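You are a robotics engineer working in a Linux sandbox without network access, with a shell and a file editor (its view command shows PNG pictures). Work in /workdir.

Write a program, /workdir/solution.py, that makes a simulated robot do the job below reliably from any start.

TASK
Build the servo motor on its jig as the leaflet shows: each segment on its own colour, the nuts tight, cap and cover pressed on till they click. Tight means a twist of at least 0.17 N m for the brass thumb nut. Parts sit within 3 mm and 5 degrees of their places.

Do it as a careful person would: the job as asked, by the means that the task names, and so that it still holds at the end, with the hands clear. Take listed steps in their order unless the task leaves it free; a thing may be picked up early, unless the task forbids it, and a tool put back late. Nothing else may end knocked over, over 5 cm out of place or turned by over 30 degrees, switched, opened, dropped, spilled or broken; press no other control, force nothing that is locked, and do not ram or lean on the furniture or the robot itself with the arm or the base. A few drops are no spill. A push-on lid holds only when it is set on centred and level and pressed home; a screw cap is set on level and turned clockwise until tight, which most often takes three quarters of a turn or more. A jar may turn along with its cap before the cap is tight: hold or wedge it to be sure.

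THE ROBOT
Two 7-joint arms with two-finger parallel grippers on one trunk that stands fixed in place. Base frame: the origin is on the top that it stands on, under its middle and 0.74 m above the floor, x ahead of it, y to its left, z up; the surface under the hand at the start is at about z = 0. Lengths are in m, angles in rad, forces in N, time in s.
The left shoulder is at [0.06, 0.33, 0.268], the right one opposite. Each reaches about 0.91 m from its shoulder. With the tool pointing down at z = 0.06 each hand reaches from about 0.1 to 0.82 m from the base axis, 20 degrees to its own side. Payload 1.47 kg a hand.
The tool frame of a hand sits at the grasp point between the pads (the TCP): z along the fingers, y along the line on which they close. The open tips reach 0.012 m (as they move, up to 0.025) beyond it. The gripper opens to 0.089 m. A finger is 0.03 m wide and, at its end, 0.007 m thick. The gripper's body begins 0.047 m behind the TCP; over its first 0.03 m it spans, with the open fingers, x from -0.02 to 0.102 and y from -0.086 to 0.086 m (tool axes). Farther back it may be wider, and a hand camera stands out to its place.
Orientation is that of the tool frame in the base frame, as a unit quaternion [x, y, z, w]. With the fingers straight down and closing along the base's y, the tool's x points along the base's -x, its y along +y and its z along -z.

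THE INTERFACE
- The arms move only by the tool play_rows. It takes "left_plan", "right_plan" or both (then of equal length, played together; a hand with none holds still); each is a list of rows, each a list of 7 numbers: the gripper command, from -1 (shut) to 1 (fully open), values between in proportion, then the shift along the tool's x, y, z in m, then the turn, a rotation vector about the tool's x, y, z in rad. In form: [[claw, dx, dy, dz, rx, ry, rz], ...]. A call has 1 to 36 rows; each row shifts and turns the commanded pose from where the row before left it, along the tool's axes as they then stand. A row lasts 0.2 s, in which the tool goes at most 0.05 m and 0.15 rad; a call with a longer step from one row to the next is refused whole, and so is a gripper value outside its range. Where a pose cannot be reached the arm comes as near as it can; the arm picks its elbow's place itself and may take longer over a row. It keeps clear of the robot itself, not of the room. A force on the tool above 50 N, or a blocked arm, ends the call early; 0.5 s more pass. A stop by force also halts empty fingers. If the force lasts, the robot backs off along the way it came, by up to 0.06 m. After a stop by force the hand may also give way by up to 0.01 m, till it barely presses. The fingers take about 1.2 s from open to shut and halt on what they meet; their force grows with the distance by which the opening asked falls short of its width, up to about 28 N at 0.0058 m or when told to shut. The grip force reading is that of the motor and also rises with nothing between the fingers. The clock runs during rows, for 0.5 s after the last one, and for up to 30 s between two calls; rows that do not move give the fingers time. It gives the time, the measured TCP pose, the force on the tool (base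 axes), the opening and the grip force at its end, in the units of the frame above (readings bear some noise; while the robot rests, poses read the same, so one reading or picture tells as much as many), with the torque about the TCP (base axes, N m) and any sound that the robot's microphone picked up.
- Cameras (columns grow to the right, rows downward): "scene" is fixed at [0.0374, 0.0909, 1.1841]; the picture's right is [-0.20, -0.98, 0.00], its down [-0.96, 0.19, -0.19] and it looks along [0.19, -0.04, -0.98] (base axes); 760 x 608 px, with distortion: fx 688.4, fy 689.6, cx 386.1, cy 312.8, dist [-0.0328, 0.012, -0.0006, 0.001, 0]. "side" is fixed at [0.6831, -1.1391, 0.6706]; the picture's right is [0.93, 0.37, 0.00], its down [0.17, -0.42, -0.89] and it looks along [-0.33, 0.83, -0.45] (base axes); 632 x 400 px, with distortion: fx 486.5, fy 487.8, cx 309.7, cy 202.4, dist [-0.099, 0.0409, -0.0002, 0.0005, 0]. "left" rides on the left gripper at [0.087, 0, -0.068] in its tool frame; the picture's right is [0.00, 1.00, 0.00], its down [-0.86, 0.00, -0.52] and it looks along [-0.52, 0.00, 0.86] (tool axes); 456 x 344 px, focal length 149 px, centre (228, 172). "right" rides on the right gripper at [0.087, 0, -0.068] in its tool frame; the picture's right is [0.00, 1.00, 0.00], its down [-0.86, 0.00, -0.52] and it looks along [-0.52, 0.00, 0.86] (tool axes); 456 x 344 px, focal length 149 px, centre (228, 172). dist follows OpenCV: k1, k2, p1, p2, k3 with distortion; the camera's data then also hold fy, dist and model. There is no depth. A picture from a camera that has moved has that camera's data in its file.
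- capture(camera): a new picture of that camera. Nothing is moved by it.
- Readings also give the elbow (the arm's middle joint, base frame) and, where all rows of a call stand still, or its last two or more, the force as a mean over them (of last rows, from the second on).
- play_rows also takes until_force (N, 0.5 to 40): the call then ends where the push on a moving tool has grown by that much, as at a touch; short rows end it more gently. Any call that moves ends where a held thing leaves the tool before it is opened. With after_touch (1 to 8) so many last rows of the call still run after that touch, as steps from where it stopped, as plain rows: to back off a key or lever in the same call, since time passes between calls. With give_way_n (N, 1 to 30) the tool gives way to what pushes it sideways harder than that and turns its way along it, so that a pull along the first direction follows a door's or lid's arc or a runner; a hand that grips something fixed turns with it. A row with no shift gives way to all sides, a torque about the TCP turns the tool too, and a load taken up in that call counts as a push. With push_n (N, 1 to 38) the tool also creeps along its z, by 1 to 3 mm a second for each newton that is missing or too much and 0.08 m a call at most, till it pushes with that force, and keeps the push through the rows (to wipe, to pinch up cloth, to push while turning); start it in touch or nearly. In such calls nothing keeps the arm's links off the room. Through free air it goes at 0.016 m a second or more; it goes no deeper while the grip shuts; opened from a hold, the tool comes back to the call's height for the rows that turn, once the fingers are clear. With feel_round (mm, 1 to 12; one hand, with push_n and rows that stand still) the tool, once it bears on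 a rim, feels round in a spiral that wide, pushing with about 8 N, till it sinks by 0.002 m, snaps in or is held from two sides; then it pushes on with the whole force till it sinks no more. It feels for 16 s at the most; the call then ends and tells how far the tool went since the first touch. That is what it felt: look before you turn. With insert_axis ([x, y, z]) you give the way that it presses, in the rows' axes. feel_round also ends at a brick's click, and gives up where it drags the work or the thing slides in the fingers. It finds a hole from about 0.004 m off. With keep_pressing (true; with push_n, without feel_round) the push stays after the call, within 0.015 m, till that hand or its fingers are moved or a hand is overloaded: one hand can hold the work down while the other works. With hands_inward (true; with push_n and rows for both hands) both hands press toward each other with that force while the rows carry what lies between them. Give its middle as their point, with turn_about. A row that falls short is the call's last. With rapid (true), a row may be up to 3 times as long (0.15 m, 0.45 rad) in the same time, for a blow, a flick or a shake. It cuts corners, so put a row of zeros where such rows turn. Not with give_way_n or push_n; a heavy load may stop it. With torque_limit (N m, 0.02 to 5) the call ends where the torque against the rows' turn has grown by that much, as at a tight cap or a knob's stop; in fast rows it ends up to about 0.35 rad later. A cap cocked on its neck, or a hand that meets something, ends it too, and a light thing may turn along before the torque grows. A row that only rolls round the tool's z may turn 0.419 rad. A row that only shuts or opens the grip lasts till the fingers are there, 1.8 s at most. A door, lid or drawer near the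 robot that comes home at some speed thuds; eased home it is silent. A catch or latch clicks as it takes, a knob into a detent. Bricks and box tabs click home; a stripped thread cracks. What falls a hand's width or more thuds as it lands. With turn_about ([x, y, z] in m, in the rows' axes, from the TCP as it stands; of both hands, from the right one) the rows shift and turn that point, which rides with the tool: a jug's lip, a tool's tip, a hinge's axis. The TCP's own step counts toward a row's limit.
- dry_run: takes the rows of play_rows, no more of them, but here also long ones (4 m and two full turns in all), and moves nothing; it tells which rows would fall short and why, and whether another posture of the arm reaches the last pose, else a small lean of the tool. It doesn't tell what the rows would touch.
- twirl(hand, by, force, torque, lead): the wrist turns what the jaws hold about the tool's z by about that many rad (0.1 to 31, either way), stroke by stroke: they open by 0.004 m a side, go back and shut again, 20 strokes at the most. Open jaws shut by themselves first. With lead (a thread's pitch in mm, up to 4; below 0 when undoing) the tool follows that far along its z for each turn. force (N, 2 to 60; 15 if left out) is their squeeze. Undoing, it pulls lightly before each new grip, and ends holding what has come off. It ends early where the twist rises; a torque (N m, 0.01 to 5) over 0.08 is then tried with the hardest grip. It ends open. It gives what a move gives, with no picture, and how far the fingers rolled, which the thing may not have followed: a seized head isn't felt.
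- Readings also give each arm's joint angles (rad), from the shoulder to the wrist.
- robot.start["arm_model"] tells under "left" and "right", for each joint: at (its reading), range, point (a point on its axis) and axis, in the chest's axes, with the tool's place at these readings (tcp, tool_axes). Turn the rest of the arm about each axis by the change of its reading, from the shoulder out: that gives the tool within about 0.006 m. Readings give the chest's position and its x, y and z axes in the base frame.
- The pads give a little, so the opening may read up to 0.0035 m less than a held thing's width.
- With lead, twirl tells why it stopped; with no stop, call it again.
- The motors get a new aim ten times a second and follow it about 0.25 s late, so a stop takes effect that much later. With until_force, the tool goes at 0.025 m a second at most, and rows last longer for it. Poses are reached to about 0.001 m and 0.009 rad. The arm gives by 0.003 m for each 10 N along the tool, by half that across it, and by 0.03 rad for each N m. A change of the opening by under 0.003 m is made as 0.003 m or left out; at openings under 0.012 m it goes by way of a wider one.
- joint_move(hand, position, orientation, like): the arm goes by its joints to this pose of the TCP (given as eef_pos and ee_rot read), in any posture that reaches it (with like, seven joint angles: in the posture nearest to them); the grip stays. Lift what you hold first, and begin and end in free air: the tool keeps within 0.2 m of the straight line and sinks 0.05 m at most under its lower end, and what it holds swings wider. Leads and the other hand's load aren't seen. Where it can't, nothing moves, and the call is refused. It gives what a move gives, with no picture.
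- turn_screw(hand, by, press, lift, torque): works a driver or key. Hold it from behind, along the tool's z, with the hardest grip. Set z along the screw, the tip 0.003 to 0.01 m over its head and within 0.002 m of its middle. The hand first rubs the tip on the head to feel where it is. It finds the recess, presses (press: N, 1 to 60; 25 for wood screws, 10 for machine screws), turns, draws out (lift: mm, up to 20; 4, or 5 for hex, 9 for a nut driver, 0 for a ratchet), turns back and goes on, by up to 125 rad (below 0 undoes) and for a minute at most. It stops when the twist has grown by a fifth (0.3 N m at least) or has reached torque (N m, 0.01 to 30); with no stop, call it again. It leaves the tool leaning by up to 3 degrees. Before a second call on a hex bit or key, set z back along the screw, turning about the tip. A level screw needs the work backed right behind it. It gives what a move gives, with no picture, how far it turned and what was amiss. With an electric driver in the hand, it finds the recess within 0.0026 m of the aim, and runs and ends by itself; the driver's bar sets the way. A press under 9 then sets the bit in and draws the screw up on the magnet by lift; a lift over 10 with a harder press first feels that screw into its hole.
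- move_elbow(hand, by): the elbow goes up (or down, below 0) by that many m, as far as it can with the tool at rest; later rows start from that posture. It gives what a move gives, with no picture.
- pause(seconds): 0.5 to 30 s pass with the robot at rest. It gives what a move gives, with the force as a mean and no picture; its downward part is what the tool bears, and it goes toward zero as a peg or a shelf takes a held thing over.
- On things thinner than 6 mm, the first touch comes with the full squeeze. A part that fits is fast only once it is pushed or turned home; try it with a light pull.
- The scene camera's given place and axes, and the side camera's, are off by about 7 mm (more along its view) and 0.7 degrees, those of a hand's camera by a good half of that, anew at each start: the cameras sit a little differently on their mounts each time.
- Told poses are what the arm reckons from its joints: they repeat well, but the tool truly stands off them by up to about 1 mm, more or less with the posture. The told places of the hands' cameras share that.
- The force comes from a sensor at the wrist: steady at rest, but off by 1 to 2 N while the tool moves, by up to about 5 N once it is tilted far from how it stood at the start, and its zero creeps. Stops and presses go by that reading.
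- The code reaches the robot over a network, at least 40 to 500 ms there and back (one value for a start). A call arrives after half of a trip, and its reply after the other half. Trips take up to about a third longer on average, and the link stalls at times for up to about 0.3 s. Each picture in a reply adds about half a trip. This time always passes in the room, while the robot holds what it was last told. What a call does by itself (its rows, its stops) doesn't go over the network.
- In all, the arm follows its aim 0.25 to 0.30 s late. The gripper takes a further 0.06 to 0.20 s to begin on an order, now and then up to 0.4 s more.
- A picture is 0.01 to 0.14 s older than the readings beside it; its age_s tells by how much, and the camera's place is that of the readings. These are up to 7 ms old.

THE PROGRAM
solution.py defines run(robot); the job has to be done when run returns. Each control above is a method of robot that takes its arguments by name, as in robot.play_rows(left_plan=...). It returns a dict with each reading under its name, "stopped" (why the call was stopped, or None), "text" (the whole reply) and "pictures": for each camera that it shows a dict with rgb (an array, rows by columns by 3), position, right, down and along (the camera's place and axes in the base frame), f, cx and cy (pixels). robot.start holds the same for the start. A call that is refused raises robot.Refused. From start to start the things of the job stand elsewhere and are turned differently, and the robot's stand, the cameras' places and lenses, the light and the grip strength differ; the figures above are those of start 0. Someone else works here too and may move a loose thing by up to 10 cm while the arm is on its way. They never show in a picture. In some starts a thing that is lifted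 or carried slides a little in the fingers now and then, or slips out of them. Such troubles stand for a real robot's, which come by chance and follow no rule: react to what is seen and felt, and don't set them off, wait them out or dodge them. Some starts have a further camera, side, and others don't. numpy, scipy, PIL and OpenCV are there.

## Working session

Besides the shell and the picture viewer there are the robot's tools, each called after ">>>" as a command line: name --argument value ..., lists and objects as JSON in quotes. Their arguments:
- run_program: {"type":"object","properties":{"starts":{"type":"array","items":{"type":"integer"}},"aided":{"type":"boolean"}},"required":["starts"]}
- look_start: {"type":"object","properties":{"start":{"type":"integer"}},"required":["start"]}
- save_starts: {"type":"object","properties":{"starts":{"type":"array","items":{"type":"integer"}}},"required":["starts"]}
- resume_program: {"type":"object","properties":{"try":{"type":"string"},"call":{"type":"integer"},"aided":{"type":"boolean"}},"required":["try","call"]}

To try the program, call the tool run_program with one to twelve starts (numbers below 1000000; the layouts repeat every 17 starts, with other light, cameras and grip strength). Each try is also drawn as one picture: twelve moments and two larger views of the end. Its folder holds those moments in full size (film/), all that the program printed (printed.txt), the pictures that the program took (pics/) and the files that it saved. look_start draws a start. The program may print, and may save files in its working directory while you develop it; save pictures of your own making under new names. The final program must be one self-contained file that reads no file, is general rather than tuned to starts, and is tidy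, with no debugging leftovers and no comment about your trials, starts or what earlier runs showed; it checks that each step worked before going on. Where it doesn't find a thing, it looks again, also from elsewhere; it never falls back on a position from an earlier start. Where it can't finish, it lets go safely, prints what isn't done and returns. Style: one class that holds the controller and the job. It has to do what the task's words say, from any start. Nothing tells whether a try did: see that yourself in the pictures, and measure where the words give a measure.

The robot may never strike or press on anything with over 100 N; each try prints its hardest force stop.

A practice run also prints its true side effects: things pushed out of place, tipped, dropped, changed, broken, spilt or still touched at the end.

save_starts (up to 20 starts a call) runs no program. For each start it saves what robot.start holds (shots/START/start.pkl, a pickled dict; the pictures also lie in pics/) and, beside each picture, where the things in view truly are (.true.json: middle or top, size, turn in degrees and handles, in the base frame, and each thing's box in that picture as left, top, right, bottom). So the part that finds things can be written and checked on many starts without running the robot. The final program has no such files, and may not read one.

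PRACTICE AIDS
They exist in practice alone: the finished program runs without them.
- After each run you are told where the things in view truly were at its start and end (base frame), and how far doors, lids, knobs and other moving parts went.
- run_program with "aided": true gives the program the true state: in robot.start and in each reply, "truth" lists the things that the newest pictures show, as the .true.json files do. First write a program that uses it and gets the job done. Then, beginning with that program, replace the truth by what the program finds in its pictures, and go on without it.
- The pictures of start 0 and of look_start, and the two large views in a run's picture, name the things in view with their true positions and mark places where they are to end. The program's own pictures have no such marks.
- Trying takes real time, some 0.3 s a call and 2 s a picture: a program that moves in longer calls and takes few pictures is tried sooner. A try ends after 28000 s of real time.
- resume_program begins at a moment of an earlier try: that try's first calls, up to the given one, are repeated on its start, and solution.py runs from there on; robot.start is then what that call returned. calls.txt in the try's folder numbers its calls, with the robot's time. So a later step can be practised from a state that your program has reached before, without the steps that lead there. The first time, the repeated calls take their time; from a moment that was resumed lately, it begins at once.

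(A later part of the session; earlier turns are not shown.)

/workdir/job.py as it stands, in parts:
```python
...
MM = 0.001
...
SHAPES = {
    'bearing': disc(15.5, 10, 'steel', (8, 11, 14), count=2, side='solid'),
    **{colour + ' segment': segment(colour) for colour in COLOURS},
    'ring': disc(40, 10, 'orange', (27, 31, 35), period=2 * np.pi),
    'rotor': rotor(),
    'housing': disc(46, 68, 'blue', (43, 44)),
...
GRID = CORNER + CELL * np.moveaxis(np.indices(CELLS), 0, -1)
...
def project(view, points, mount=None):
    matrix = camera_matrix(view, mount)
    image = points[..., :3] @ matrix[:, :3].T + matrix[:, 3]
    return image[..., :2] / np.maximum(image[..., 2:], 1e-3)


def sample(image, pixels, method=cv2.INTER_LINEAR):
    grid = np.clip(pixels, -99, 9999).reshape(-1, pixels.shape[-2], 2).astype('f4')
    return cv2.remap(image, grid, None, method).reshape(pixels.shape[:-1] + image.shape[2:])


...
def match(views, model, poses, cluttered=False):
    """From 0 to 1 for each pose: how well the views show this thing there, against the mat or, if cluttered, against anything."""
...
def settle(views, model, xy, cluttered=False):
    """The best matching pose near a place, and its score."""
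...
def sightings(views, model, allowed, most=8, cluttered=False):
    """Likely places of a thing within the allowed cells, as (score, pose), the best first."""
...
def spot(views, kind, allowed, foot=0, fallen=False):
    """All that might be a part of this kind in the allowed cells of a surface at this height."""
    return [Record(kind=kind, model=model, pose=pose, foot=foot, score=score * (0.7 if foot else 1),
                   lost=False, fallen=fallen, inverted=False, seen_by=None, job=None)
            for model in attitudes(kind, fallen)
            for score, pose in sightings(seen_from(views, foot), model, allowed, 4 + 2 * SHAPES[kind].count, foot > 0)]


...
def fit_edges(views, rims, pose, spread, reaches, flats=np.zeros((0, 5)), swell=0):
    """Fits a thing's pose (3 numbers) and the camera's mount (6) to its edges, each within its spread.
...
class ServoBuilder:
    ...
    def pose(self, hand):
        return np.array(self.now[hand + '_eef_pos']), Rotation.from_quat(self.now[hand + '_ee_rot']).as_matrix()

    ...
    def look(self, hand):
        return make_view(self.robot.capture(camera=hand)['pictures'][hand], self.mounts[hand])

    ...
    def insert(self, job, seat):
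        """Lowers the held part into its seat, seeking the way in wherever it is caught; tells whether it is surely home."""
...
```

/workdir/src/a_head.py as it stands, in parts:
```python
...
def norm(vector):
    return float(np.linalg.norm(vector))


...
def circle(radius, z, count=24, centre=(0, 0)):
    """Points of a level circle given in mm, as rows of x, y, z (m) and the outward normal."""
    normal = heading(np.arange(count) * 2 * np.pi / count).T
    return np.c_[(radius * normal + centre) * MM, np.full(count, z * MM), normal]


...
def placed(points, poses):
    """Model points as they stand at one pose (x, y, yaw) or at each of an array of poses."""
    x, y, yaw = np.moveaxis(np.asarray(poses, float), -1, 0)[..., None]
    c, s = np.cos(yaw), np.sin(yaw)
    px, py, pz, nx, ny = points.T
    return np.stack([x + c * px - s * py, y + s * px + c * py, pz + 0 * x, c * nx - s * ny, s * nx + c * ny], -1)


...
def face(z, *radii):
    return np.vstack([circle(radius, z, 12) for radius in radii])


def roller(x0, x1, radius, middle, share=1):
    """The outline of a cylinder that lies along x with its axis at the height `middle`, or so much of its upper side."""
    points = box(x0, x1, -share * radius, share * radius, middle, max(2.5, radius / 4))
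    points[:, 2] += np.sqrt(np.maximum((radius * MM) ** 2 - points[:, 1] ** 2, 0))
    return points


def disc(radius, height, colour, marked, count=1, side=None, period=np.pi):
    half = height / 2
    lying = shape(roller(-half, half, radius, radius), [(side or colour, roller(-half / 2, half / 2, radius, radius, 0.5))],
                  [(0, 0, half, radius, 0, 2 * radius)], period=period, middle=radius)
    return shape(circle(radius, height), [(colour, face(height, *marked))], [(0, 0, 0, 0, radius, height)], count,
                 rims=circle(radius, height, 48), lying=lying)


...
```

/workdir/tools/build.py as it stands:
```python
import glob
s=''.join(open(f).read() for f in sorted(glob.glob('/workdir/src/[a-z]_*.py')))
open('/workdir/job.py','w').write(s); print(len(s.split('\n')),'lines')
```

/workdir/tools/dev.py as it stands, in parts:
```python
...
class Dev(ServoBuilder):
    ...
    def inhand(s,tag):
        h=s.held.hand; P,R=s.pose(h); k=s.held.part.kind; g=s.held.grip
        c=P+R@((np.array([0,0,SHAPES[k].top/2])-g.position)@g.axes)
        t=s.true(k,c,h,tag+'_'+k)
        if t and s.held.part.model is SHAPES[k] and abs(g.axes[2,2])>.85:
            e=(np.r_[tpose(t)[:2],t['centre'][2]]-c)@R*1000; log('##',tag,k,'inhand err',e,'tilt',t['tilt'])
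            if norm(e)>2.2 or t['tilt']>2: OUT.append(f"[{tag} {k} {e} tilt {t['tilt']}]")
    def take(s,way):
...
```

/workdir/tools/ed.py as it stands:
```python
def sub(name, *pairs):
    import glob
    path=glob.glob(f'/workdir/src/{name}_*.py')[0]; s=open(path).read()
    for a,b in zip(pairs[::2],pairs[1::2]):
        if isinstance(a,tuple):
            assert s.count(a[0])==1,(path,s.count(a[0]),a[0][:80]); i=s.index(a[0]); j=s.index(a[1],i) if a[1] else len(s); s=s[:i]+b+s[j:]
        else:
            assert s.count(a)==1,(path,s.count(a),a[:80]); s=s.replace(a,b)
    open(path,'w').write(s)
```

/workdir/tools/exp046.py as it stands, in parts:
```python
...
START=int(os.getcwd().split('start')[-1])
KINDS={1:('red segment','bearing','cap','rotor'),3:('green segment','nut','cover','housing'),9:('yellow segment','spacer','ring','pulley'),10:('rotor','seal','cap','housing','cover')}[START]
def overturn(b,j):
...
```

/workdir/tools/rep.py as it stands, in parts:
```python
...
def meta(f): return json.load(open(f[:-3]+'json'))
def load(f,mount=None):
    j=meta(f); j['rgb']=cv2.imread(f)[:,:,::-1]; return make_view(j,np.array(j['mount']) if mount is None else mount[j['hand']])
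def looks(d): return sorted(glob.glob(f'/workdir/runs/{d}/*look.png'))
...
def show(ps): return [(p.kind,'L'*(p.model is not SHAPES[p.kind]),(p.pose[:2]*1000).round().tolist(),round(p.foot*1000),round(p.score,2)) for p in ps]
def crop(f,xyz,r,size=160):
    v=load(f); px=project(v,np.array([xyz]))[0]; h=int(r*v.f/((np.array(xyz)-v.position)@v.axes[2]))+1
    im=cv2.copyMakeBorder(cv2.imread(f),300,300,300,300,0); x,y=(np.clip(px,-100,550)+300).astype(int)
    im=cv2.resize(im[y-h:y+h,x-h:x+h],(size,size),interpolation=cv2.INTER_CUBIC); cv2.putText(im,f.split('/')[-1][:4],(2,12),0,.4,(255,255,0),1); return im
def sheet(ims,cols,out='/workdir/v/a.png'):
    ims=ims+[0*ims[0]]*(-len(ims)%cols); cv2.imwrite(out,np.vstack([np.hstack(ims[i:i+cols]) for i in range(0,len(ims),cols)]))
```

```bash
cd /workdir && sed -n '863,886p' runs/047_start2009/log.txt | cut -c1-260 | sed 's/  */ /g'; sed -n '921,3000p' runs/047_start2009/log.txt | grep -a '^##\|twirl' | cut -c1-200 | sed 's/  */ /g' | head -60
```

```text
## take nut right cost 0.0 gripcost 0.0 seat [ 313.7 -196.8 580.1]
726 t=1503 play_ r [287. 11.8 68.3] y=-120 w=34.0 F=[-0.7, -2.1, -0.1] [2246] 
727 t=1504 joint r [332.7 89.9 67.8] y=-120 w=34.0 F=[0.0, -1.5, -0.1] [1.0, 0.3, 0.0, 2.1, -0.0, 0.7, -0.0] [2247] 
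728 t=1505 play_ r [332.6 89.7 62.5] y=-120 w=34.0 F=[-0.9, -1.6, -0.2] [2248] 
729 t=1508 play_ r [332.4 89.2 30.4] y=-120 w=34.0 F=[-0.6, -1.6, -0.2] {'until_force': 6} [2250] 
730 t=1510 play_ r [332.4 89.1 30.6] y=-120 w=23.9 F=[-0.6, -1.7, 0.1] [2251] 
731 capture right
732 t=1511 play_ r [332.5 89. 36.9] y=-120 w=23.9 F=[-0.9, -1.6, -0.9] [2253] 
733 t=1513 play_ r [332.6 89.1 54.8] y=-120 w=23.9 F=[-0.4, -1.6, -0.6] [2255] 
734 t=1520 play_ r [ 313.9 -197.8 158.5] y=-140 w=23.9 F=[-0.8, -1.6, -0.8] [2262] 
735 t=1521 play_ r [ 314.2 -196.8 158.6] y=-140 w=23.9 F=[-0.8, -1.2, -0.5] [2263] 
736 t=1522 play_ r [ 313.4 -197.1 155.7] y=-140 w=23.9 F=[-1.0, -1.6, -0.6] [2264] 
737 t=1523 play_ r [ 313.3 -197.3 151.5] y=-140 w=23.9 F=[-0.2, -1.9, -0.7] {'until_force': 6} [2265] 
738 capture right
739 t=1525 play_ r [ 313.9 -196.7 147.4] y=-140 w=23.9 F=[-1.1, -1.8, 0.1] {'until_force': 4} [2268] row 5: TOUCH
## caught nut 116.8
740 t=1542 play_ r [ 314.4 -196.3 147.1] y=-139 w=23.5 F=[-1.4, -0.1, 3.9] {'push_n': 6, 'feel_round': 4} [2284] the right tool went since the first touch: [0.0002, 0.0002, -0.0002]
741 t=1544 play_ r [ 314.7 -197. 147.1] y=-140 w=23.5 F=[-1.3, -1.5, 0.3] {'until_force': 4} [2286] row 2: TOUCH
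## caught nut 116.5
742 t=1561 play_ r [ 315.5 -196.9 146.7] y=-139 w=23.5 F=[-2.2, -1.4, 5.8] {'push_n': 6, 'feel_round': 4} [2303] the right tool went since the first touch: [0.0009, -0.0001, -0.0003]
743 t=1562 play_ r [ 315.3 -197.6 146.9] y=-140 w=23.5 F=[-0.9, -1.9, 0.4] {'until_force': 4} [2304] row 3: TOUCH
## caught nut 116.3
## the nut does not go into its place
744 t=1564 play_ r [ 315. -197.6 153.4] y=-140 w=23.5 F=[-0.7, -1.4, -1.0] [2306] 
## caught nut 115.7
## the nut does not go into its place
## ==== STEP nut call 784
## take nut right cost 0.1 gripcost 0.0 seat [ 313.7 -196.8 620.1]
## caught nut 116.7
## caught nut 116.8
## caught nut 116.6
## the nut does not go into its place
## ==== STEP nut call 815
## take nut right cost 0.2 gripcost 0.0 seat [ 313.7 -196.8 800.1]
## caught nut 116.8
## caught nut 116.7
## caught nut 116.9
## the nut does not go into its place
## SLIP nut after 75s foot 24 d_jig 237
## -> [ -10.6 -188.9 113. ] tilt 0
## the nut slipped out of the fingers
## ==== STEP nut call 843
## stock 5 [('nut', '', [308.0, 70.0], 0, 0.69, '')] 1
## fallen nut call 863 upright [309.4 70. 0. ] foot 0 true None
## take nut left cost 0.1 gripcost 0.0 seat [ 313.8 -196.6 800.1]
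## caught nut 116.9
885 t=1943 twirl l [ 313.9 -197.2 143.8] y=78 w=0.0 F=[1.7, -1.8, 0.6] {'by': 31, 'torque': 0.07} [2831] the grip shut on nothing fingers rolled: 0.017 strokes: 1
## felt nut -1.1
902 t=2032 twirl l [ 393.6 -150.5 137.2] y=-61 w=35.7 F=[1.9, -1.9, 0.2] {'by': 25, 'torque': 0.07} [2994] fingers rolled: 19.548 strokes: 7
903 t=2061 twirl l [ 393.7 -149.9 136.4] y=-14 w=35.7 F=[1.8, -2.0, 0.1] {'by': 5.452000000000002, 'torque': 0.07} [3033] fingers rolled: 5.445 strokes: 3
911 t=2112 twirl l [ 313.5 -103.7 135.5] y=136 w=35.7 F=[2.0, -1.9, 0.3] {'by': 25, 'torque': 0.07} [3101] the twist at the wrist rose to the torque asked for fingers rolled: 6.056 strokes: 5
919 t=2187 twirl l [ 312.6 -197.1 137.6] y=-51 w=35.7 F=[1.9, -1.8, 0.5] {'by': 25, 'torque': 0.07} [3216] fingers rolled: 17.977 strokes: 7
920 t=2225 twirl l [ 312.1 -196.5 138. ] y=87 w=35.7 F=[2.1, -1.9, -0.2] {'by': 7.023, 'torque': 0.07} [3276] fingers rolled: 7.016 strokes: 4
928 t=2279 twirl l [ 394.7 -150.1 135.6] y=12 w=35.7 F=[1.9, -1.9, 0.5] {'by': 12, 'torque': 0.22} [3358] fingers rolled: 12.008 strokes: 5
936 t=2307 twirl l [ 313.2 -103.7 136.1] y=125 w=35.7 F=[2.0, -2.2, 0.4] {'by': 12, 'torque': 0.22} [3405] the twist at the wrist rose to the torque asked for fingers rolled: 0.471 strokes: 2
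944 t=2370 twirl l [ 313.3 -197. 136.3] y=112 w=35.7 F=[2.3, -2.3, 0.3] {'by': 12, 'torque': 0.22} [3505] fingers rolled: 12.008 strokes: 6
952 t=2424 twirl l [ 394.4 -150.6 135.7] y=12 w=35.7 F=[2.2, -1.8, 0.2] {'by': 12, 'torque': 0.22} [3584] fingers rolled: 12.008 strokes: 5
960 t=2450 twirl l [ 313. -103.3 136. ] y=82 w=36.7 F=[2.5, -2.3, 0.5] {'by': 12, 'torque': 0.22} [3626] the twist at the wrist rose to the torque asked for fingers rolled: 0.192 strokes: 2
968 t=2512 twirl l [ 313.1 -196.3 135.5] y=112 w=35.7 F=[2.5, -2.2, 0.4] {'by': 12, 'torque': 0.22} [3728] fingers rolled: 12.008 strokes: 6
976 t=2564 twirl l [ 394.1 -150.3 135.1] y=12 w=35.7 F=[2.9, -1.9, 0.6] {'by': 12, 'torque': 0.22} [3826] fingers rolled: 12.008 strokes: 5
984 t=2591 twirl l [ 312.8 -103.5 136.4] y=79 w=36.3 F=[3.2, -1.9, 0.7] {'by': 12, 'torque': 0.22} [3869] the twist at the wrist rose to the torque asked for fingers rolled: 0.297 strokes: 2
992 t=2653 twirl l [ 313.6 -196.7 136.3] y=112 w=35.7 F=[3.3, -1.7, 0.6] {'by': 12, 'torque': 0.22} [3945] fingers rolled: 12.008 strokes: 6
1000 t=2706 twirl l [ 393.2 -149.9 136.3] y=12 w=35.9 F=[3.6, -1.3, 1.3] {'by': 12, 'torque': 0.22} [4016] fingers rolled: 12.008 strokes: 5
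1008 t=2733 twirl l [ 313. -103.6 136.8] y=83 w=36.7 F=[3.3, -2.0, 0.9] {'by': 12, 'torque': 0.22} [4051] the twist at the wrist rose to the torque asked for fingers rolled: 0.209 strokes: 2
1016 t=2794 twirl l [ 313.1 -196.1 135.4] y=112 w=35.7 F=[3.7, -2.0, 0.8] {'by': 12, 'torque': 0.22} [4134] fingers rolled: 12.008 strokes: 6
## a nut does not come tight
1024 t=2870 twirl l [ 394.2 -150.6 136.7] y=-61 w=35.7 F=[3.6, -1.8, 1.0] {'by': 25, 'torque': 0.07} [4234] fingers rolled: 19.548 strokes: 7
1025 t=2897 twirl l [ 393.6 -149.6 136.1] y=-13 w=35.7 F=[3.5, -1.6, 1.2] {'by': 5.452000000000002, 'torque': 0.07} [4274] fingers rolled: 5.445 strokes: 3
1033 t=2923 twirl l [ 313.1 -103.8 136.9] y=99 w=36.7 F=[3.2, -1.8, 0.4] {'by': 25, 'torque': 0.07} [4315] the twist at the wrist rose to the torque asked for fingers rolled: 0.035 strokes: 2
1041 t=2997 twirl l [ 312.5 -196.8 136.7] y=-50 w=35.7 F=[3.6, -2.1, 0.9] {'by': 25, 'torque': 0.07} [4436] fingers rolled: 17.628 strokes: 7
1042 t=3035 twirl l [ 312.3 -196.3 136. ] y=67 w=35.7 F=[3.7, -2.2, 0.9] {'by': 7.372, 'torque': 0.07} [4511] fingers rolled: 7.365 strokes: 4
1050 t=3097 twirl l [ 394.2 -149.9 136. ] y=52 w=35.9 F=[3.7, -2.4, 0.8] {'by': 12, 'torque': 0.22} [4610] fingers rolled: 12.008 strokes: 5
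1058 t=3123 twirl l [ 312.8 -103.9 136.2] y=84 w=36.7 F=[3.3, -2.3, 0.8] {'by': 12, 'torque': 0.22} [4654] the twist at the wrist rose to the torque asked for fingers rolled: 0.035 strokes: 2
1066 t=3184 twirl l [ 312.8 -196.4 136.5] y=92 w=35.7 F=[3.8, -2.1, 1.0] {'by': 12, 'torque': 0.22} [4755] fingers rolled: 12.008 strokes: 6
1074 t=3238 twirl l [ 393.4 -150.2 135.9] y=13 w=35.7 F=[3.6, -1.9, 0.8] {'by': 12, 'torque': 0.22} [4841] fingers rolled: 12.008 strokes: 5
1082 t=3266 twirl l [ 313.1 -103.6 135.9] y=81 w=36.7 F=[3.5, -1.9, 0.9] {'by': 12, 'torque': 0.22} [4879] the twist at the wrist rose to the torque asked for fingers rolled: 0.297 strokes: 2
1090 t=3328 twirl l [ 312.8 -197.1 135.9] y=92 w=35.7 F=[3.9, -1.5, 0.7] {'by': 12, 'torque': 0.22} [4964] fingers rolled: 12.008 strokes: 6
1098 t=3382 twirl l [ 394.9 -149.6 135.9] y=12 w=35.7 F=[4.0, -2.2, 0.3] {'by': 12, 'torque': 0.22} [5037] fingers rolled: 12.008 strokes: 5
1106 t=3409 twirl l [ 313.1 -103.8 136. ] y=82 w=36.7 F=[3.9, -1.4, 0.5] {'by': 12, 'torque': 0.22} [5073] the twist at the wrist rose to the torque asked for fingers rolled: 0.14 strokes: 2
1114 t=3472 twirl l [ 312.8 -196.7 136.1] y=92 w=35.7 F=[3.9, -1.1, 0.6] {'by': 12, 'torque': 0.22} [5178] fingers rolled: 12.008 strokes: 6
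1122 t=3527 twirl l [ 394.5 -149.8 135.7] y=12 w=35.7 F=[3.8, -1.9, 0.4] {'by': 12, 'torque': 0.22} [5275] fingers rolled: 12.008 strokes: 5
1130 t=3554 twirl l [ 312.9 -103.8 136.4] y=74 w=36.3 F=[4.3, -2.1, 0.4] {'by': 12, 'torque': 0.22} [5319] the twist at the wrist rose to the torque asked for fingers rolled: 0.192 strokes: 2
1138 t=3616 twirl l [ 312.8 -196.9 135.4] y=92 w=35.9 F=[4.2, -2.0, 0.5] {'by': 12, 'torque': 0.22} [5438] fingers rolled: 12.008 strokes: 6
## a nut does not come tight
```

```bash
cd /workdir && cat > tools/t3.py <<'E'
from rep import *
d='047_start2009'; ims=[]
L=open(f'/workdir/runs/{d}/log.txt').read().split('\n')
fs={int(f.split('/')[-1][:4]):f for f in looks(d)}
last=None
for l in L[:1000]:
    m=re.match(r'(\d+) capture',l)
    if m and int(m[1]) in fs: last=int(m[1])
    if l.startswith('## take nut'):
        f=fs[last]; v=load(f); j=meta(f)
        s=spot([v],'nut',np.linalg.norm(GRID-np.array(j['position'][:2]),axis=2)<.06,0); s.sort(key=lambda t:-t.score)
        print(last,show(s[:1]),[(np.round(t['centre'],3),t['tilt']) for t in j['truth'] if 'nut' in t['name']])
        ims.append(crop(f,[*s[0].pose[:2],.014],.02,200))
sheet(ims,6)
E
python3 tools/t3.py; ls runs/047_start2009/*nut*.png | head -40
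```

```text
532 [('nut', '', [198.0, -650.0], 0, 0.85)] [(array([ 0.3, -0.3,  0. ]), 0)]
558 [('nut', '', [416.0, -404.0], 0, 0.83)] [(array([ 0.3, -0.3,  0. ]), 0)]
584 [('nut', '', [404.0, -380.0], 0, 0.87)] [(array([ 0.3, -0.3,  0. ]), 0)]
619 [('nut', '', [313.0, -294.0], 0, 0.78)] [(array([ 0.3, -0.3,  0. ]), 0)]
644 [('nut', '', [312.0, -293.0], 0, 0.79)] [(array([ 0.3, -0.3,  0. ]), 0)]
668 [('nut', '', [312.0, -293.0], 0, 0.77)] [(array([ 0.3, -0.3,  0. ]), 0)]
699 [('nut', '', [554.0, -453.0], 0, 0.7)] [(array([ 0.3, -0.1,  0.1]), 0)]
725 [('nut', '', [333.0, 90.0], 0, 0.49)] [(array([ 0.3, -0.1,  0.1]), 0)]
756 [('nut', '', [332.0, 87.0], 0, 0.46)] [(array([ 0.3, -0.1,  0.1]), 0)]
787 [('nut', '', [333.0, 86.0], 0, 0.51)] [(array([ 0.3, -0.1,  0.1]), 0)]
818 [('nut', '', [326.0, 86.0], 0, 0.48)] [(array([ 0.3, -0.1,  0.1]), 0)]
runs/047_start2009/0538_grasp_nut.png
runs/047_start2009/0597_over_nut.png
runs/047_start2009/0614_done_nut.png
runs/047_start2009/0625_grasp_nut.png
runs/047_start2009/0680_over_nut.png
runs/047_start2009/0693_done_nut.png
runs/047_start2009/0705_grasp_nut.png
runs/047_start2009/0712_over_nut.png
runs/047_start2009/0731_grasp_nut.png
runs/047_start2009/0738_over_nut.png
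runs/047_start2009/0762_grasp_nut.png
runs/047_start2009/0769_over_nut.png
runs/047_start2009/0793_grasp_nut.png
runs/047_start2009/0800_over_nut.png
runs/047_start2009/0824_grasp_nut.png
runs/047_start2009/0832_over_nut.png
runs/047_start2009/0875_over_nut.png
runs/047_start2009/0894_done_nut.png
```

View /workdir/v/a.png

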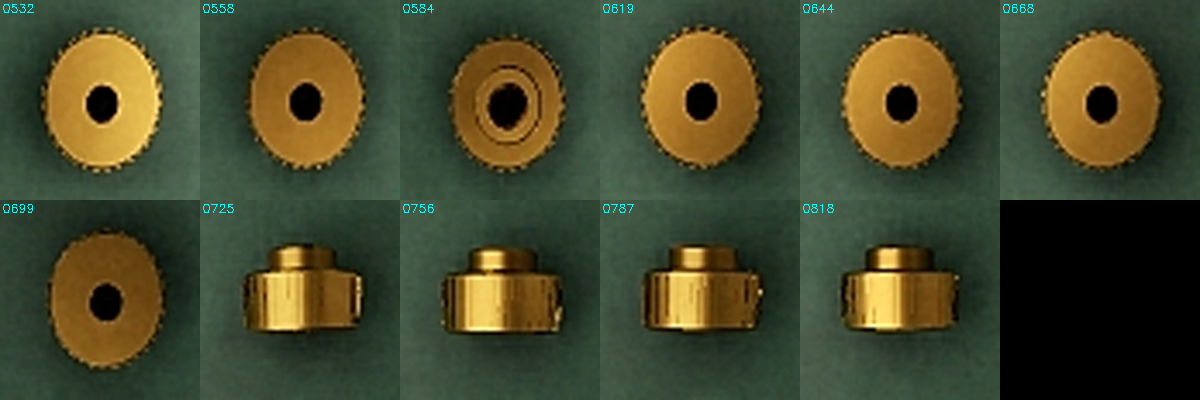

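```bash
cd /workdir && grep -a '^710 ' runs/047_start2007/log.txt | cut -c100-600; grep -a -h 'heard\|snap' runs/047_start*/log.txt | sed 's/  */ /g' | cut -c1-40,75-330 | head -30; cat > tools/t3.py <<'E'
from rep import *
ims=[]
for d,n,k,p in (('046_start1',75,'red segment',(308,315)),('046_start1',165,'red segment',(356,-219)),('046_start3',76,'green segment',(287,52)),('046_start3',158,'green segment',(139,20)),
   ('046_start10',481,'housing',(279,26)),('046_start3',290,'housing',(371,71)),('046_start9',190,'spacer',(420,-500)),('046_start9',223,'spacer',(428,-483)),
   ('046_start9',330,'pulley',(335,-531)),('046_start9',363,'pulley',(335,-531)),('046_start9',384,'pulley',(335,-531)),('046_start10',203,'seal',(139,-130))):
    ims.append(crop(f'/workdir/runs/{d}/{n:04d}_look.png',[p[0]/1e3,p[1]/1e3,SHAPES[k].top],SHAPES[k].radius*1.6,200))
for d in ('042_start1004','042_start1005','042_start1006'):
    for c in json.load(open(f'/workdir/runs/{d}/cases.json')):
        if c['kind'] in('seal','pulley') and c['truth']:
            t=c['truth']; fs=[f for f in looks(d) if c['near'][0]<=int(f.split('/')[-1][:4])<=c['near'][1]]
            print(d,c['kind'],t['tilt']); im=crop(fs[1],t['centre'],.03,200); cv2.putText(im,f"tilt {t['tilt']}",(2,195),0,.5,(255,255,255),1); ims.append(im)
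sheet(ims,6)
E
python3 tools/t3.py
```

```text
  [3599] row 3: it sank and bears again, or is held from two sides the left tool went since the first touch: [-0.0006, -0.0007, -0.003] heard: snap
710 t=2225 play_ l [267.9 149.3 61.8] y=_n': 6, 'feel_round': 4} [3599] row 3: it sank and bears again, or is held from two sides the left tool went since the first touch: [-0.0006, -0.0007, -0.003] heard: snap
749 t=2044 play_ l [261.7 -50.6 71.6] y=l_force': 28} [3227] row 14: TOUCH heard: snap
773 t=2092 play_ l [340.8 -51.2 189.5] yntil_force': 20} [3330] row 12: TOUCH heard: snap
783 t=2002 play_ r [ 261.7 -250.3 62.2] ntil_force': 20} [2942] row 8: TOUCH heard: snap
807 t=2048 play_ r [ 340. -250.9 189. ] 'until_force': 20} [3009] row 12: TOUCH heard: snap
672 t=1821 play_ l [262.3 -49.8 72.2] y=l_force': 28} [2734] row 14: TOUCH heard: snap
705 t=1885 play_ l [342. -51.8 198. ] y=til_force': 28} [2863] heard: snap
718 t=1944 play_ r [ 268.5 -149.2 61.3] til_force': 20} [3013] row 8: TOUCH heard: snap
744 t=1991 play_ r [ 342.4 -147.1 187.2]] {'until_force': 20} [3096] heard: snap
042_start1004 seal 0
042_start1005 seal 0
```

View /workdir/v/a.png

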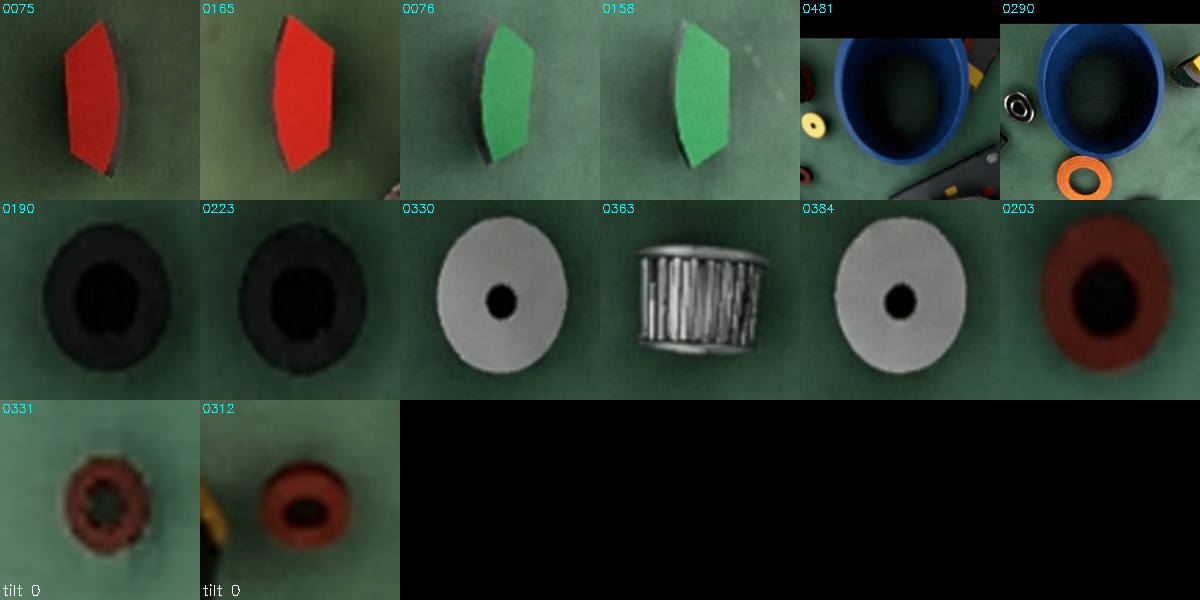

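```bash
cd /workdir && cat > tools/stat.py <<'E'
import sys,glob,re,collections,numpy as np
np.set_printoptions(precision=1,suppress=True,linewidth=200)
G=collections.defaultdict(list); C=collections.defaultdict(list); D=collections.defaultdict(list); N=collections.Counter()
for pat in sys.argv[1:]:
  for f in sorted(glob.glob(f'/workdir/runs/{pat}*/log.txt')):
    cur=None
    for l in open(f,errors='ignore'):
        k=lambda s:'segment' if 'segment' in s else s
        m=re.match(r'## ==== STEP (.*) call',l)
        if m: N[k(m[1])]+=1; cur=[]; C[k(m[1])].append(cur)
        m=re.match(r'## (grasp|over) (.*) inhand err \[(.*)\] tilt',l)
        if m: G[k(m[2]),m[1]].append(np.array(m[3].split(),float))
        m=re.match(r'## caught (.*) ([\d.]+)',l)
        if m: cur.append(float(m[2]))
        m=re.match(r'## done (.*) \[(.*)\] dz (\S+) tilt (\d+)',l)
        if m: D[k(m[1])].append([np.hypot(*np.array(m[2].split(),float)),float(m[3]),float(m[4])])
for k in N:
    g=np.array(G[k,'over']); print(k,N[k],*(('over med',np.median(g,0),'iqr',np.subtract(*np.percentile(g,[85,15],0))/2) if len(g) else ()),'done max',np.abs(D[k]).max(0) if D[k] else '','caught',[c if len(c)<4 else (len(c),c[0],c[-1]) for c in C[k] if c])
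E
python3 tools/stat.py 047; grep -a -B14 -A3 'did not close on the nut' runs/047_start2012/log.txt | sed 's/  */ /g' | cut -c1-170
```

```text
bearing 15 over med [-0.2  0.3 -0.2] iqr [0.8 0.5 0.5] done max [1.9 0.  0. ] caught [[33.3], [125.8], [33.9]]
segment 49 over med [-0.2  0.1 -0.3] iqr [0.7 0.6 0.5] done max [2.2 0.  0. ] caught [[33.2], [32.9, 33.0, 33.1], [32.4, 33.3], (4, 32.8, 34.1), [34.2], [33.0, 33.5], (6, 34.0, 33.8), (6, 33.7, 33.9), [45.5], [33.2, 33.0], [32.9], [33.5, 33.9], [32.8], [33.4], [37.8]]
ring 7 over med [ 0.1 -0.1 -0.1] iqr [0.5 0.5 0.4] done max [1. 0. 0.] caught []
rotor 8 over med [ 0.2 -0.3  0.4] iqr [0.9 0.4 0.7] done max [1.9 0.  0. ] caught []
housing 7 over med [0.3 1.2 0. ] iqr [0.5 1.  0.5] done max [1.4 0.  0. ] caught [[69.4, 69.1], [87.2, 72.4, 72.2], [69.2]]
shield 7 over med [ 0.   0.  -0.2] iqr [1.1 0.4 0.1] done max [1.6 0.  0. ] caught [[111.7, 112.0, 94.3], (5, 111.3, 97.5), [108.0, 111.0, 94.4], [97.1]]
nut 30 over med [ 0.3 -0.1  0.2] iqr [0.6 0.4 0.2] done max [1.4 1.  0. ] caught [[116.0], [115.2], [127.3], [116.8, 116.5, 116.3], [117.1, 116.2, 115.7], [116.7, 116.8, 116.6], [116.8, 116.7, 116.9], [116.9], [115.0], [115.0], [115.3], [115.3]]
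seal 5 over med [ 0.   0.  -0.3] iqr [0.4 0.5 0.4] done max [1.4 0.  0. ] caught [[124.3]]
spacer 5 over med [ 0.3 -0.4  0. ] iqr [0.7 0.7 0.3] done max [1.4 0.  0. ] caught []
pulley 5 over med [0. 0. 0.] iqr [0.9 0.5 1. ] done max [1.4 0.  0. ] caught [[139.3, 139.2, 139.0]]
cover 6 done max  caught [[36.2], [36.8, 35.5], [36.2]]
cap 4 done max  caught [[166.8], [166.3]]
412 t=845 play_ r [346.3 -44.8 140.1] y=-135 w=44.5 F=[-0.1, 0.1, -0.8] [1663] 
413 t=847 play_ r [346.4 -44.6 173.3] y=-135 w=44.5 F=[0.0, -0.3, -0.5] [1664] 
## ==== STEP nut call 413
414 t=849 play_ r [346.3 -44.7 223.3] y=-135 w=44.5 F=[0.2, 0.1, -0.8] [1666] 
415 t=852 joint r [ 310.5 -390. 223.6] y=58 w=44.5 F=[-0.2, 0.0, -0.5] [-0.3, -0.8, 0.0, 2.7, 0.0, 1.2, 1.9] [1668] 
416 t=855 play_ r [ 311. -389.7 68.9] y=58 w=44.5 F=[0.1, 0.1, -0.6] [1670] 
417 capture right
## take nut right cost 0.1 gripcost 0.0 seat [394.6 -50.8 200. ]
418 t=857 play_ r [ 310.9 -389.5 68.9] y=58 w=34.4 F=[-0.1, 0.0, -0.2] [1672] 
419 t=860 joint r [ 265.7 -462.8 69. ] y=150 w=34.4 F=[-0.1, 0.4, -0.6] [-0.6, -0.5, -0.0, 3.0, 0.0, 0.6, -0.1] [1674] 
420 t=861 play_ r [ 266.3 -463.2 62.4] y=150 w=34.4 F=[0.0, 0.1, -0.5] [1675] 
421 t=864 play_ r [ 266.1 -462.8 30.4] y=150 w=34.4 F=[-0.1, -0.1, -0.4] {'until_force': 6} [1677] 
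422 t=866 play_ r [ 266.1 -462.8 30.4] y=150 w=0.0 F=[-0.1, -0.3, -0.3] [1678] 
423 t=868 play_ r [ 266.1 -462.8 30.4] y=150 w=31.9 F=[-0.3, 0.0, -0.1] [1680] 
## the fingers did not close on the nut
424 t=869 play_ r [ 266.1 -462.8 37.5] y=150 w=31.9 F=[-0.3, 0.0, -0.7] [1681] 
425 t=871 play_ r [ 266. -462.7 46.2] y=150 w=31.9 F=[-0.3, 0.0, -0.5] [1682] 
## ==== STEP nut call 425
```

```bash
cd /workdir && cat > tools/mkset.py <<'E'
"""close looks with the kind, rough place and true attitude -> /tmp/looks.pkl"""
from rep import *
out=[]
for d in sorted(glob.glob('/workdir/runs/04[2-9]*')+glob.glob('/workdir/runs/0[5-9]*')):
    try: L=open(d+'/log.txt',errors='ignore').read().split('\n')
    except OSError: continue
    fs={int(f.split('/')[-1][:4]):f for f in glob.glob(d+'/*look.png')}; last=None
    for i,l in enumerate(L):
        m=re.match(r'(\d+) capture',l)
        if m and int(m[1]) in fs: last=fs[int(m[1])]
        m=re.match(r'## fallen (.*) call (\d+) (\w+) \[([^\]]*)\] foot (\d+) (LOST)?.*?(?:, (\d+), \S+\))?$',l)
        if m:
            if not m[6] and m[5]=='0': out.append(dict(f=last,kind=m[1],xy=np.array(m[4].split()[:2],float)*MM,tilt=int(m[7]) if m[7] else None,said=m[3]))
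            last=None
        m=re.match(r'## take (.*) (left|right) cost',l)
        if m and last:
            j=meta(last); v=load(last); k=m[1]
            p=next((np.array(x[1].split(),float)*MM for x in (re.search(r"play_ . \[([^\]]*)\].*'until_force': 6",y) for y in L[i:i+14]) if x),None)
            if p is not None:
                s=sightings([v],SHAPES[k],np.linalg.norm(GRID-p[:2],axis=2)<(.06 if k=='housing' else .025),3)
                if s: out.append(dict(f=last,kind=k,xy=s[0][1][:2],tilt=90 if '047_start2009' in d and k=='nut' and 720<int(last[-13:-9])<830 else 0,said='pristine'))
            last=None
pickle.dump(out,open('/tmp/looks.pkl','wb')); print(len(out))
E
python3 tools/mkset.py; cat > tools/t3.py <<'E'
from rep import *
S=pickle.load(open('/tmp/looks.pkl','rb')); ims=[]; import collections; R=collections.defaultdict(list)
for c in S:
    if c['kind']!='nut' or c['tilt']==90: continue
    v=load(c['f']); m=SHAPES['nut']; pose,_=settle([v],m,c['xy'],True); n,ag=fit_edges([v],m.rims,pose,(3*MM,3*MM,0),(4,3,2,1.5),swell=.5)
    for blur in (0,.7,1.) if '2009/0584' in c['f'] else (0,):
        raw=cv2.GaussianBlur(v.raw,(0,0),blur) if blur else v.raw
        pr=np.array([np.mean(sample(raw,project(v,placed(circle(r,14,36),n[:3]))[None])[0,:,0]) for r in np.arange(2.5,12.6,.5)])
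        print(c['f'][18:-9],round(ag,2),(100*pr/pr[11:15].mean()).round().astype(int))
E
python3 tools/t3.py | awk 'NR%2==0 || /2009.0584/'
```

```text
386
start1004/0216 0.9 [  5  27  79 105 102 101 101 101 101 100 100 100 100 100 100 100 100 101  85  57  35]
start1005/0169 0.92 [ 20  51  83  99 101 101 100 100 100 101 100 100 100 100 100 100 100  96  82  61  44]
start1005/0230 0.94 [ 23  55  84  99 101 100 100 100 100 100 100 100 100 100 100 100 100  97  83  62  43]
start1006/0214 1.0 [ 21  47  78  99 102 100 100 100 100 100 100 100 100 100 100 101 100  94  76  55  38]
start2/0408 1.0 [ 43  66  86  96 100 101 100 100 100 100 100 100 100 100 100 100  99  93  81  65  50]
start2/0461 1.0 [ 42  65  84  96 100 101 100 100 100 100 100 100 100 100 100  99  97  90  77  62  48]
start4/0429 0.94 [ 15  44  81 100 101 100 100 100 100 100 100 100 100 100 100 100 101  99  82  58  41]
start4/0487 0.92 [ 12  39  78 100 101 100 100 100  99  99  99 100 100 100 100 101 101  99  83  57  42]
start7/0411 0.92 [ 11  39  87 105 102 101 101 101 100 100 100 100 100 100 100 100 101 101  86  55  41]
start8/0454 0.9 [ 10  36  77 102 103 101 101 100 100 101 100 100 100 100 100 100 100  98  79  54  40]
start8/0521 0.94 [ 10  37  81 103 102 101 100 100 100 100 100 100 100 100 100 100 100  99  84  57  40]
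start2007/0386 0.96 [ 30  59  84  98 101 101 100 100 101 101 100 100 100 100 100 100 100  95  83  64  46]
start2007/0462 1.0 [ 32  62  87  99 102 101 101 100 100 101 100 100 100 100 100 100 100  96  83  64  45]
start2009/0558 0.79 [  5  24  75 104 102 101 101 101 101 101 101 101 100 100  99  99 100 100  79  48  37]
start2009/0584 0.69 [  3  11  27  66 103 116 115 112  93  84  94 100  99 100 101 102 101  88  69  46  37]
start2009/0584 0.69 [  6  16  37  67  96 111 113 108  96  91  94  98 100 101 102 102  97  85  68  50  39]
start2009/0584 0.69 [ 10  22  43  68  92 106 110 106  99  94  95  98 100 101 102 100  94  83  67  52  41]
start2009/0619 0.83 [  5  24  78 105 101 100 100 100 100 100 100 100 100 100 100 100 101 100  81  52  39]
start2009/0668 0.88 [  5  24  80 104 101 101 100 100 100 100 100 100 100 100 100 100 100 101  81  54  38]
start2009/0863 1.0 [ 11  28  53  78  97 105 106 101  93  91  96  99 100 100 101 101  98  88  70  50  36]
start2012/0440 0.9 [ 16  46  83 103 103 102 101 101 100 100 100 100 100 100 100 100 101  98  82  57  41]
start2012/0499 0.98 [ 18  50  87 102 102 101 101 101 101 100 100 100 100 100 100 100 101 100  84  59  40]
start2012/0553 0.9 [ 17  47  82 102 102 101 101 101 101 100 100 100 100 100 100 100 101 100  81  57  41]
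start2015/0577 0.88 [ 11  39  85 104 102 101 101 100 100 100 100 100 100 100 100 100 101 100  83  59  43]
start2017/0395 0.92 [ 20  53  86 101 102 101 100 100 100 100 100 100 100 100 100 100 100  98  82  59  41]
start2017/0467 1.0 [ 42  60  78  90  97  99  99  99  99  99  99 100 100 100 100 100  98  92  83  71  59]
start2018/0487 0.92 [ 12  36  75  98 102 100  99  99  99 100 100 100 100 100 100 101 101  95  77  52  36]
```

```bash
cd /workdir && cp -r src src_v3 && cat > /tmp/e.py <<'E'
import sys; sys.path.insert(0,'/workdir/tools')
from ed import sub
sub('a',"""def cover():""","""def nut():
    model = disc(12, 14, 'brass', (6, 9), count=3, period=2 * np.pi)
    model.lying.outline = model.lying.rims = np.vstack([roller(-3, 7, 12, 12)[:-10], roller(-7, -3, 6.5, 12)[[0, 1, 7, 8, 9, 10, 11, 12, 13]]])
    return model


def cover():""",
"""    'nut': disc(12, 14, 'brass', (6, 9), count=3),""","""    'nut': nut(),""",
"""              'cover': (face(14, 4, 8)""","""              'nut': (face(14, 6.8, 7.1), face(14, 5.2, 5.6), 0.95), 'cover': (face(14, 4, 8)""")
E
python3 /tmp/e.py; python3 tools/build.py; cat > tools/t3.py <<'E'
from rep import *
print(roller(-3,7,12,12)*[1000,1000,1000,1,1]); print(roller(-7,-3,6.5,12)*[1000,1000,1000,1,1])
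E
python3 tools/t3.py | tr '\n' ' ' | sed 's/  */ /g'
```

```text
1507 lines
[[ -0.5 -12. 12. 0. -1. ] [ 2. -12. 12. 0. -1. ] [ 4.5 -12. 12. 0. -1. ] [ 7. -9.3 19.5 1. -0. ] [ 7. -6.7 22. 1. -0. ] [ 7. -4. 23.3 1. -0. ] [ 7. -1.3 23.9 1. -0. ] [ 7. 1.3 23.9 1. -0. ] [ 7. 4. 23.3 1. -0. ] [ 7. 6.7 22. 1. -0. ] [ 7. 9.3 19.5 1. -0. ] [ 4.5 12. 12. 0. 1. ] [ 2. 12. 12. 0. 1. ] [ -0.5 12. 12. 0. 1. ] [ -3. 9.3 19.5 -1. -0. ] [ -3. 6.7 22. -1. -0. ] [ -3. 4. 23.3 -1. -0. ] [ -3. 1.3 23.9 -1. -0. ] [ -3. -1.3 23.9 -1. -0. ] [ -3. -4. 23.3 -1. -0. ] [ -3. -6.7 22. -1. -0. ] [ -3. -9.3 19.5 -1. -0. ]] [[-5.7 -6.5 12. 0. -1. ] [-4.3 -6.5 12. 0. -1. ] [-3. -4.3 16.8 1. -0. ] [-3. -2.2 18.1 1. -0. ] [-3. 0. 18.5 1. -0. ] [-3. 2.2 18.1 1. -0. ] [-3. 4.3 16.8 1. -0. ] [-4.3 6.5 12. 0. 1. ] [-5.7 6.5 12. 0. 1. ] [-7. 4.3 16.8 -1. -0. ] [-7. 2.2 18.1 -1. -0. ] [-7. 0. 18.5 -1. -0. ] [-7. -2.2 18.1 -1. -0. ] [-7. -4.3 16.8 -1. -0. ]] 
```

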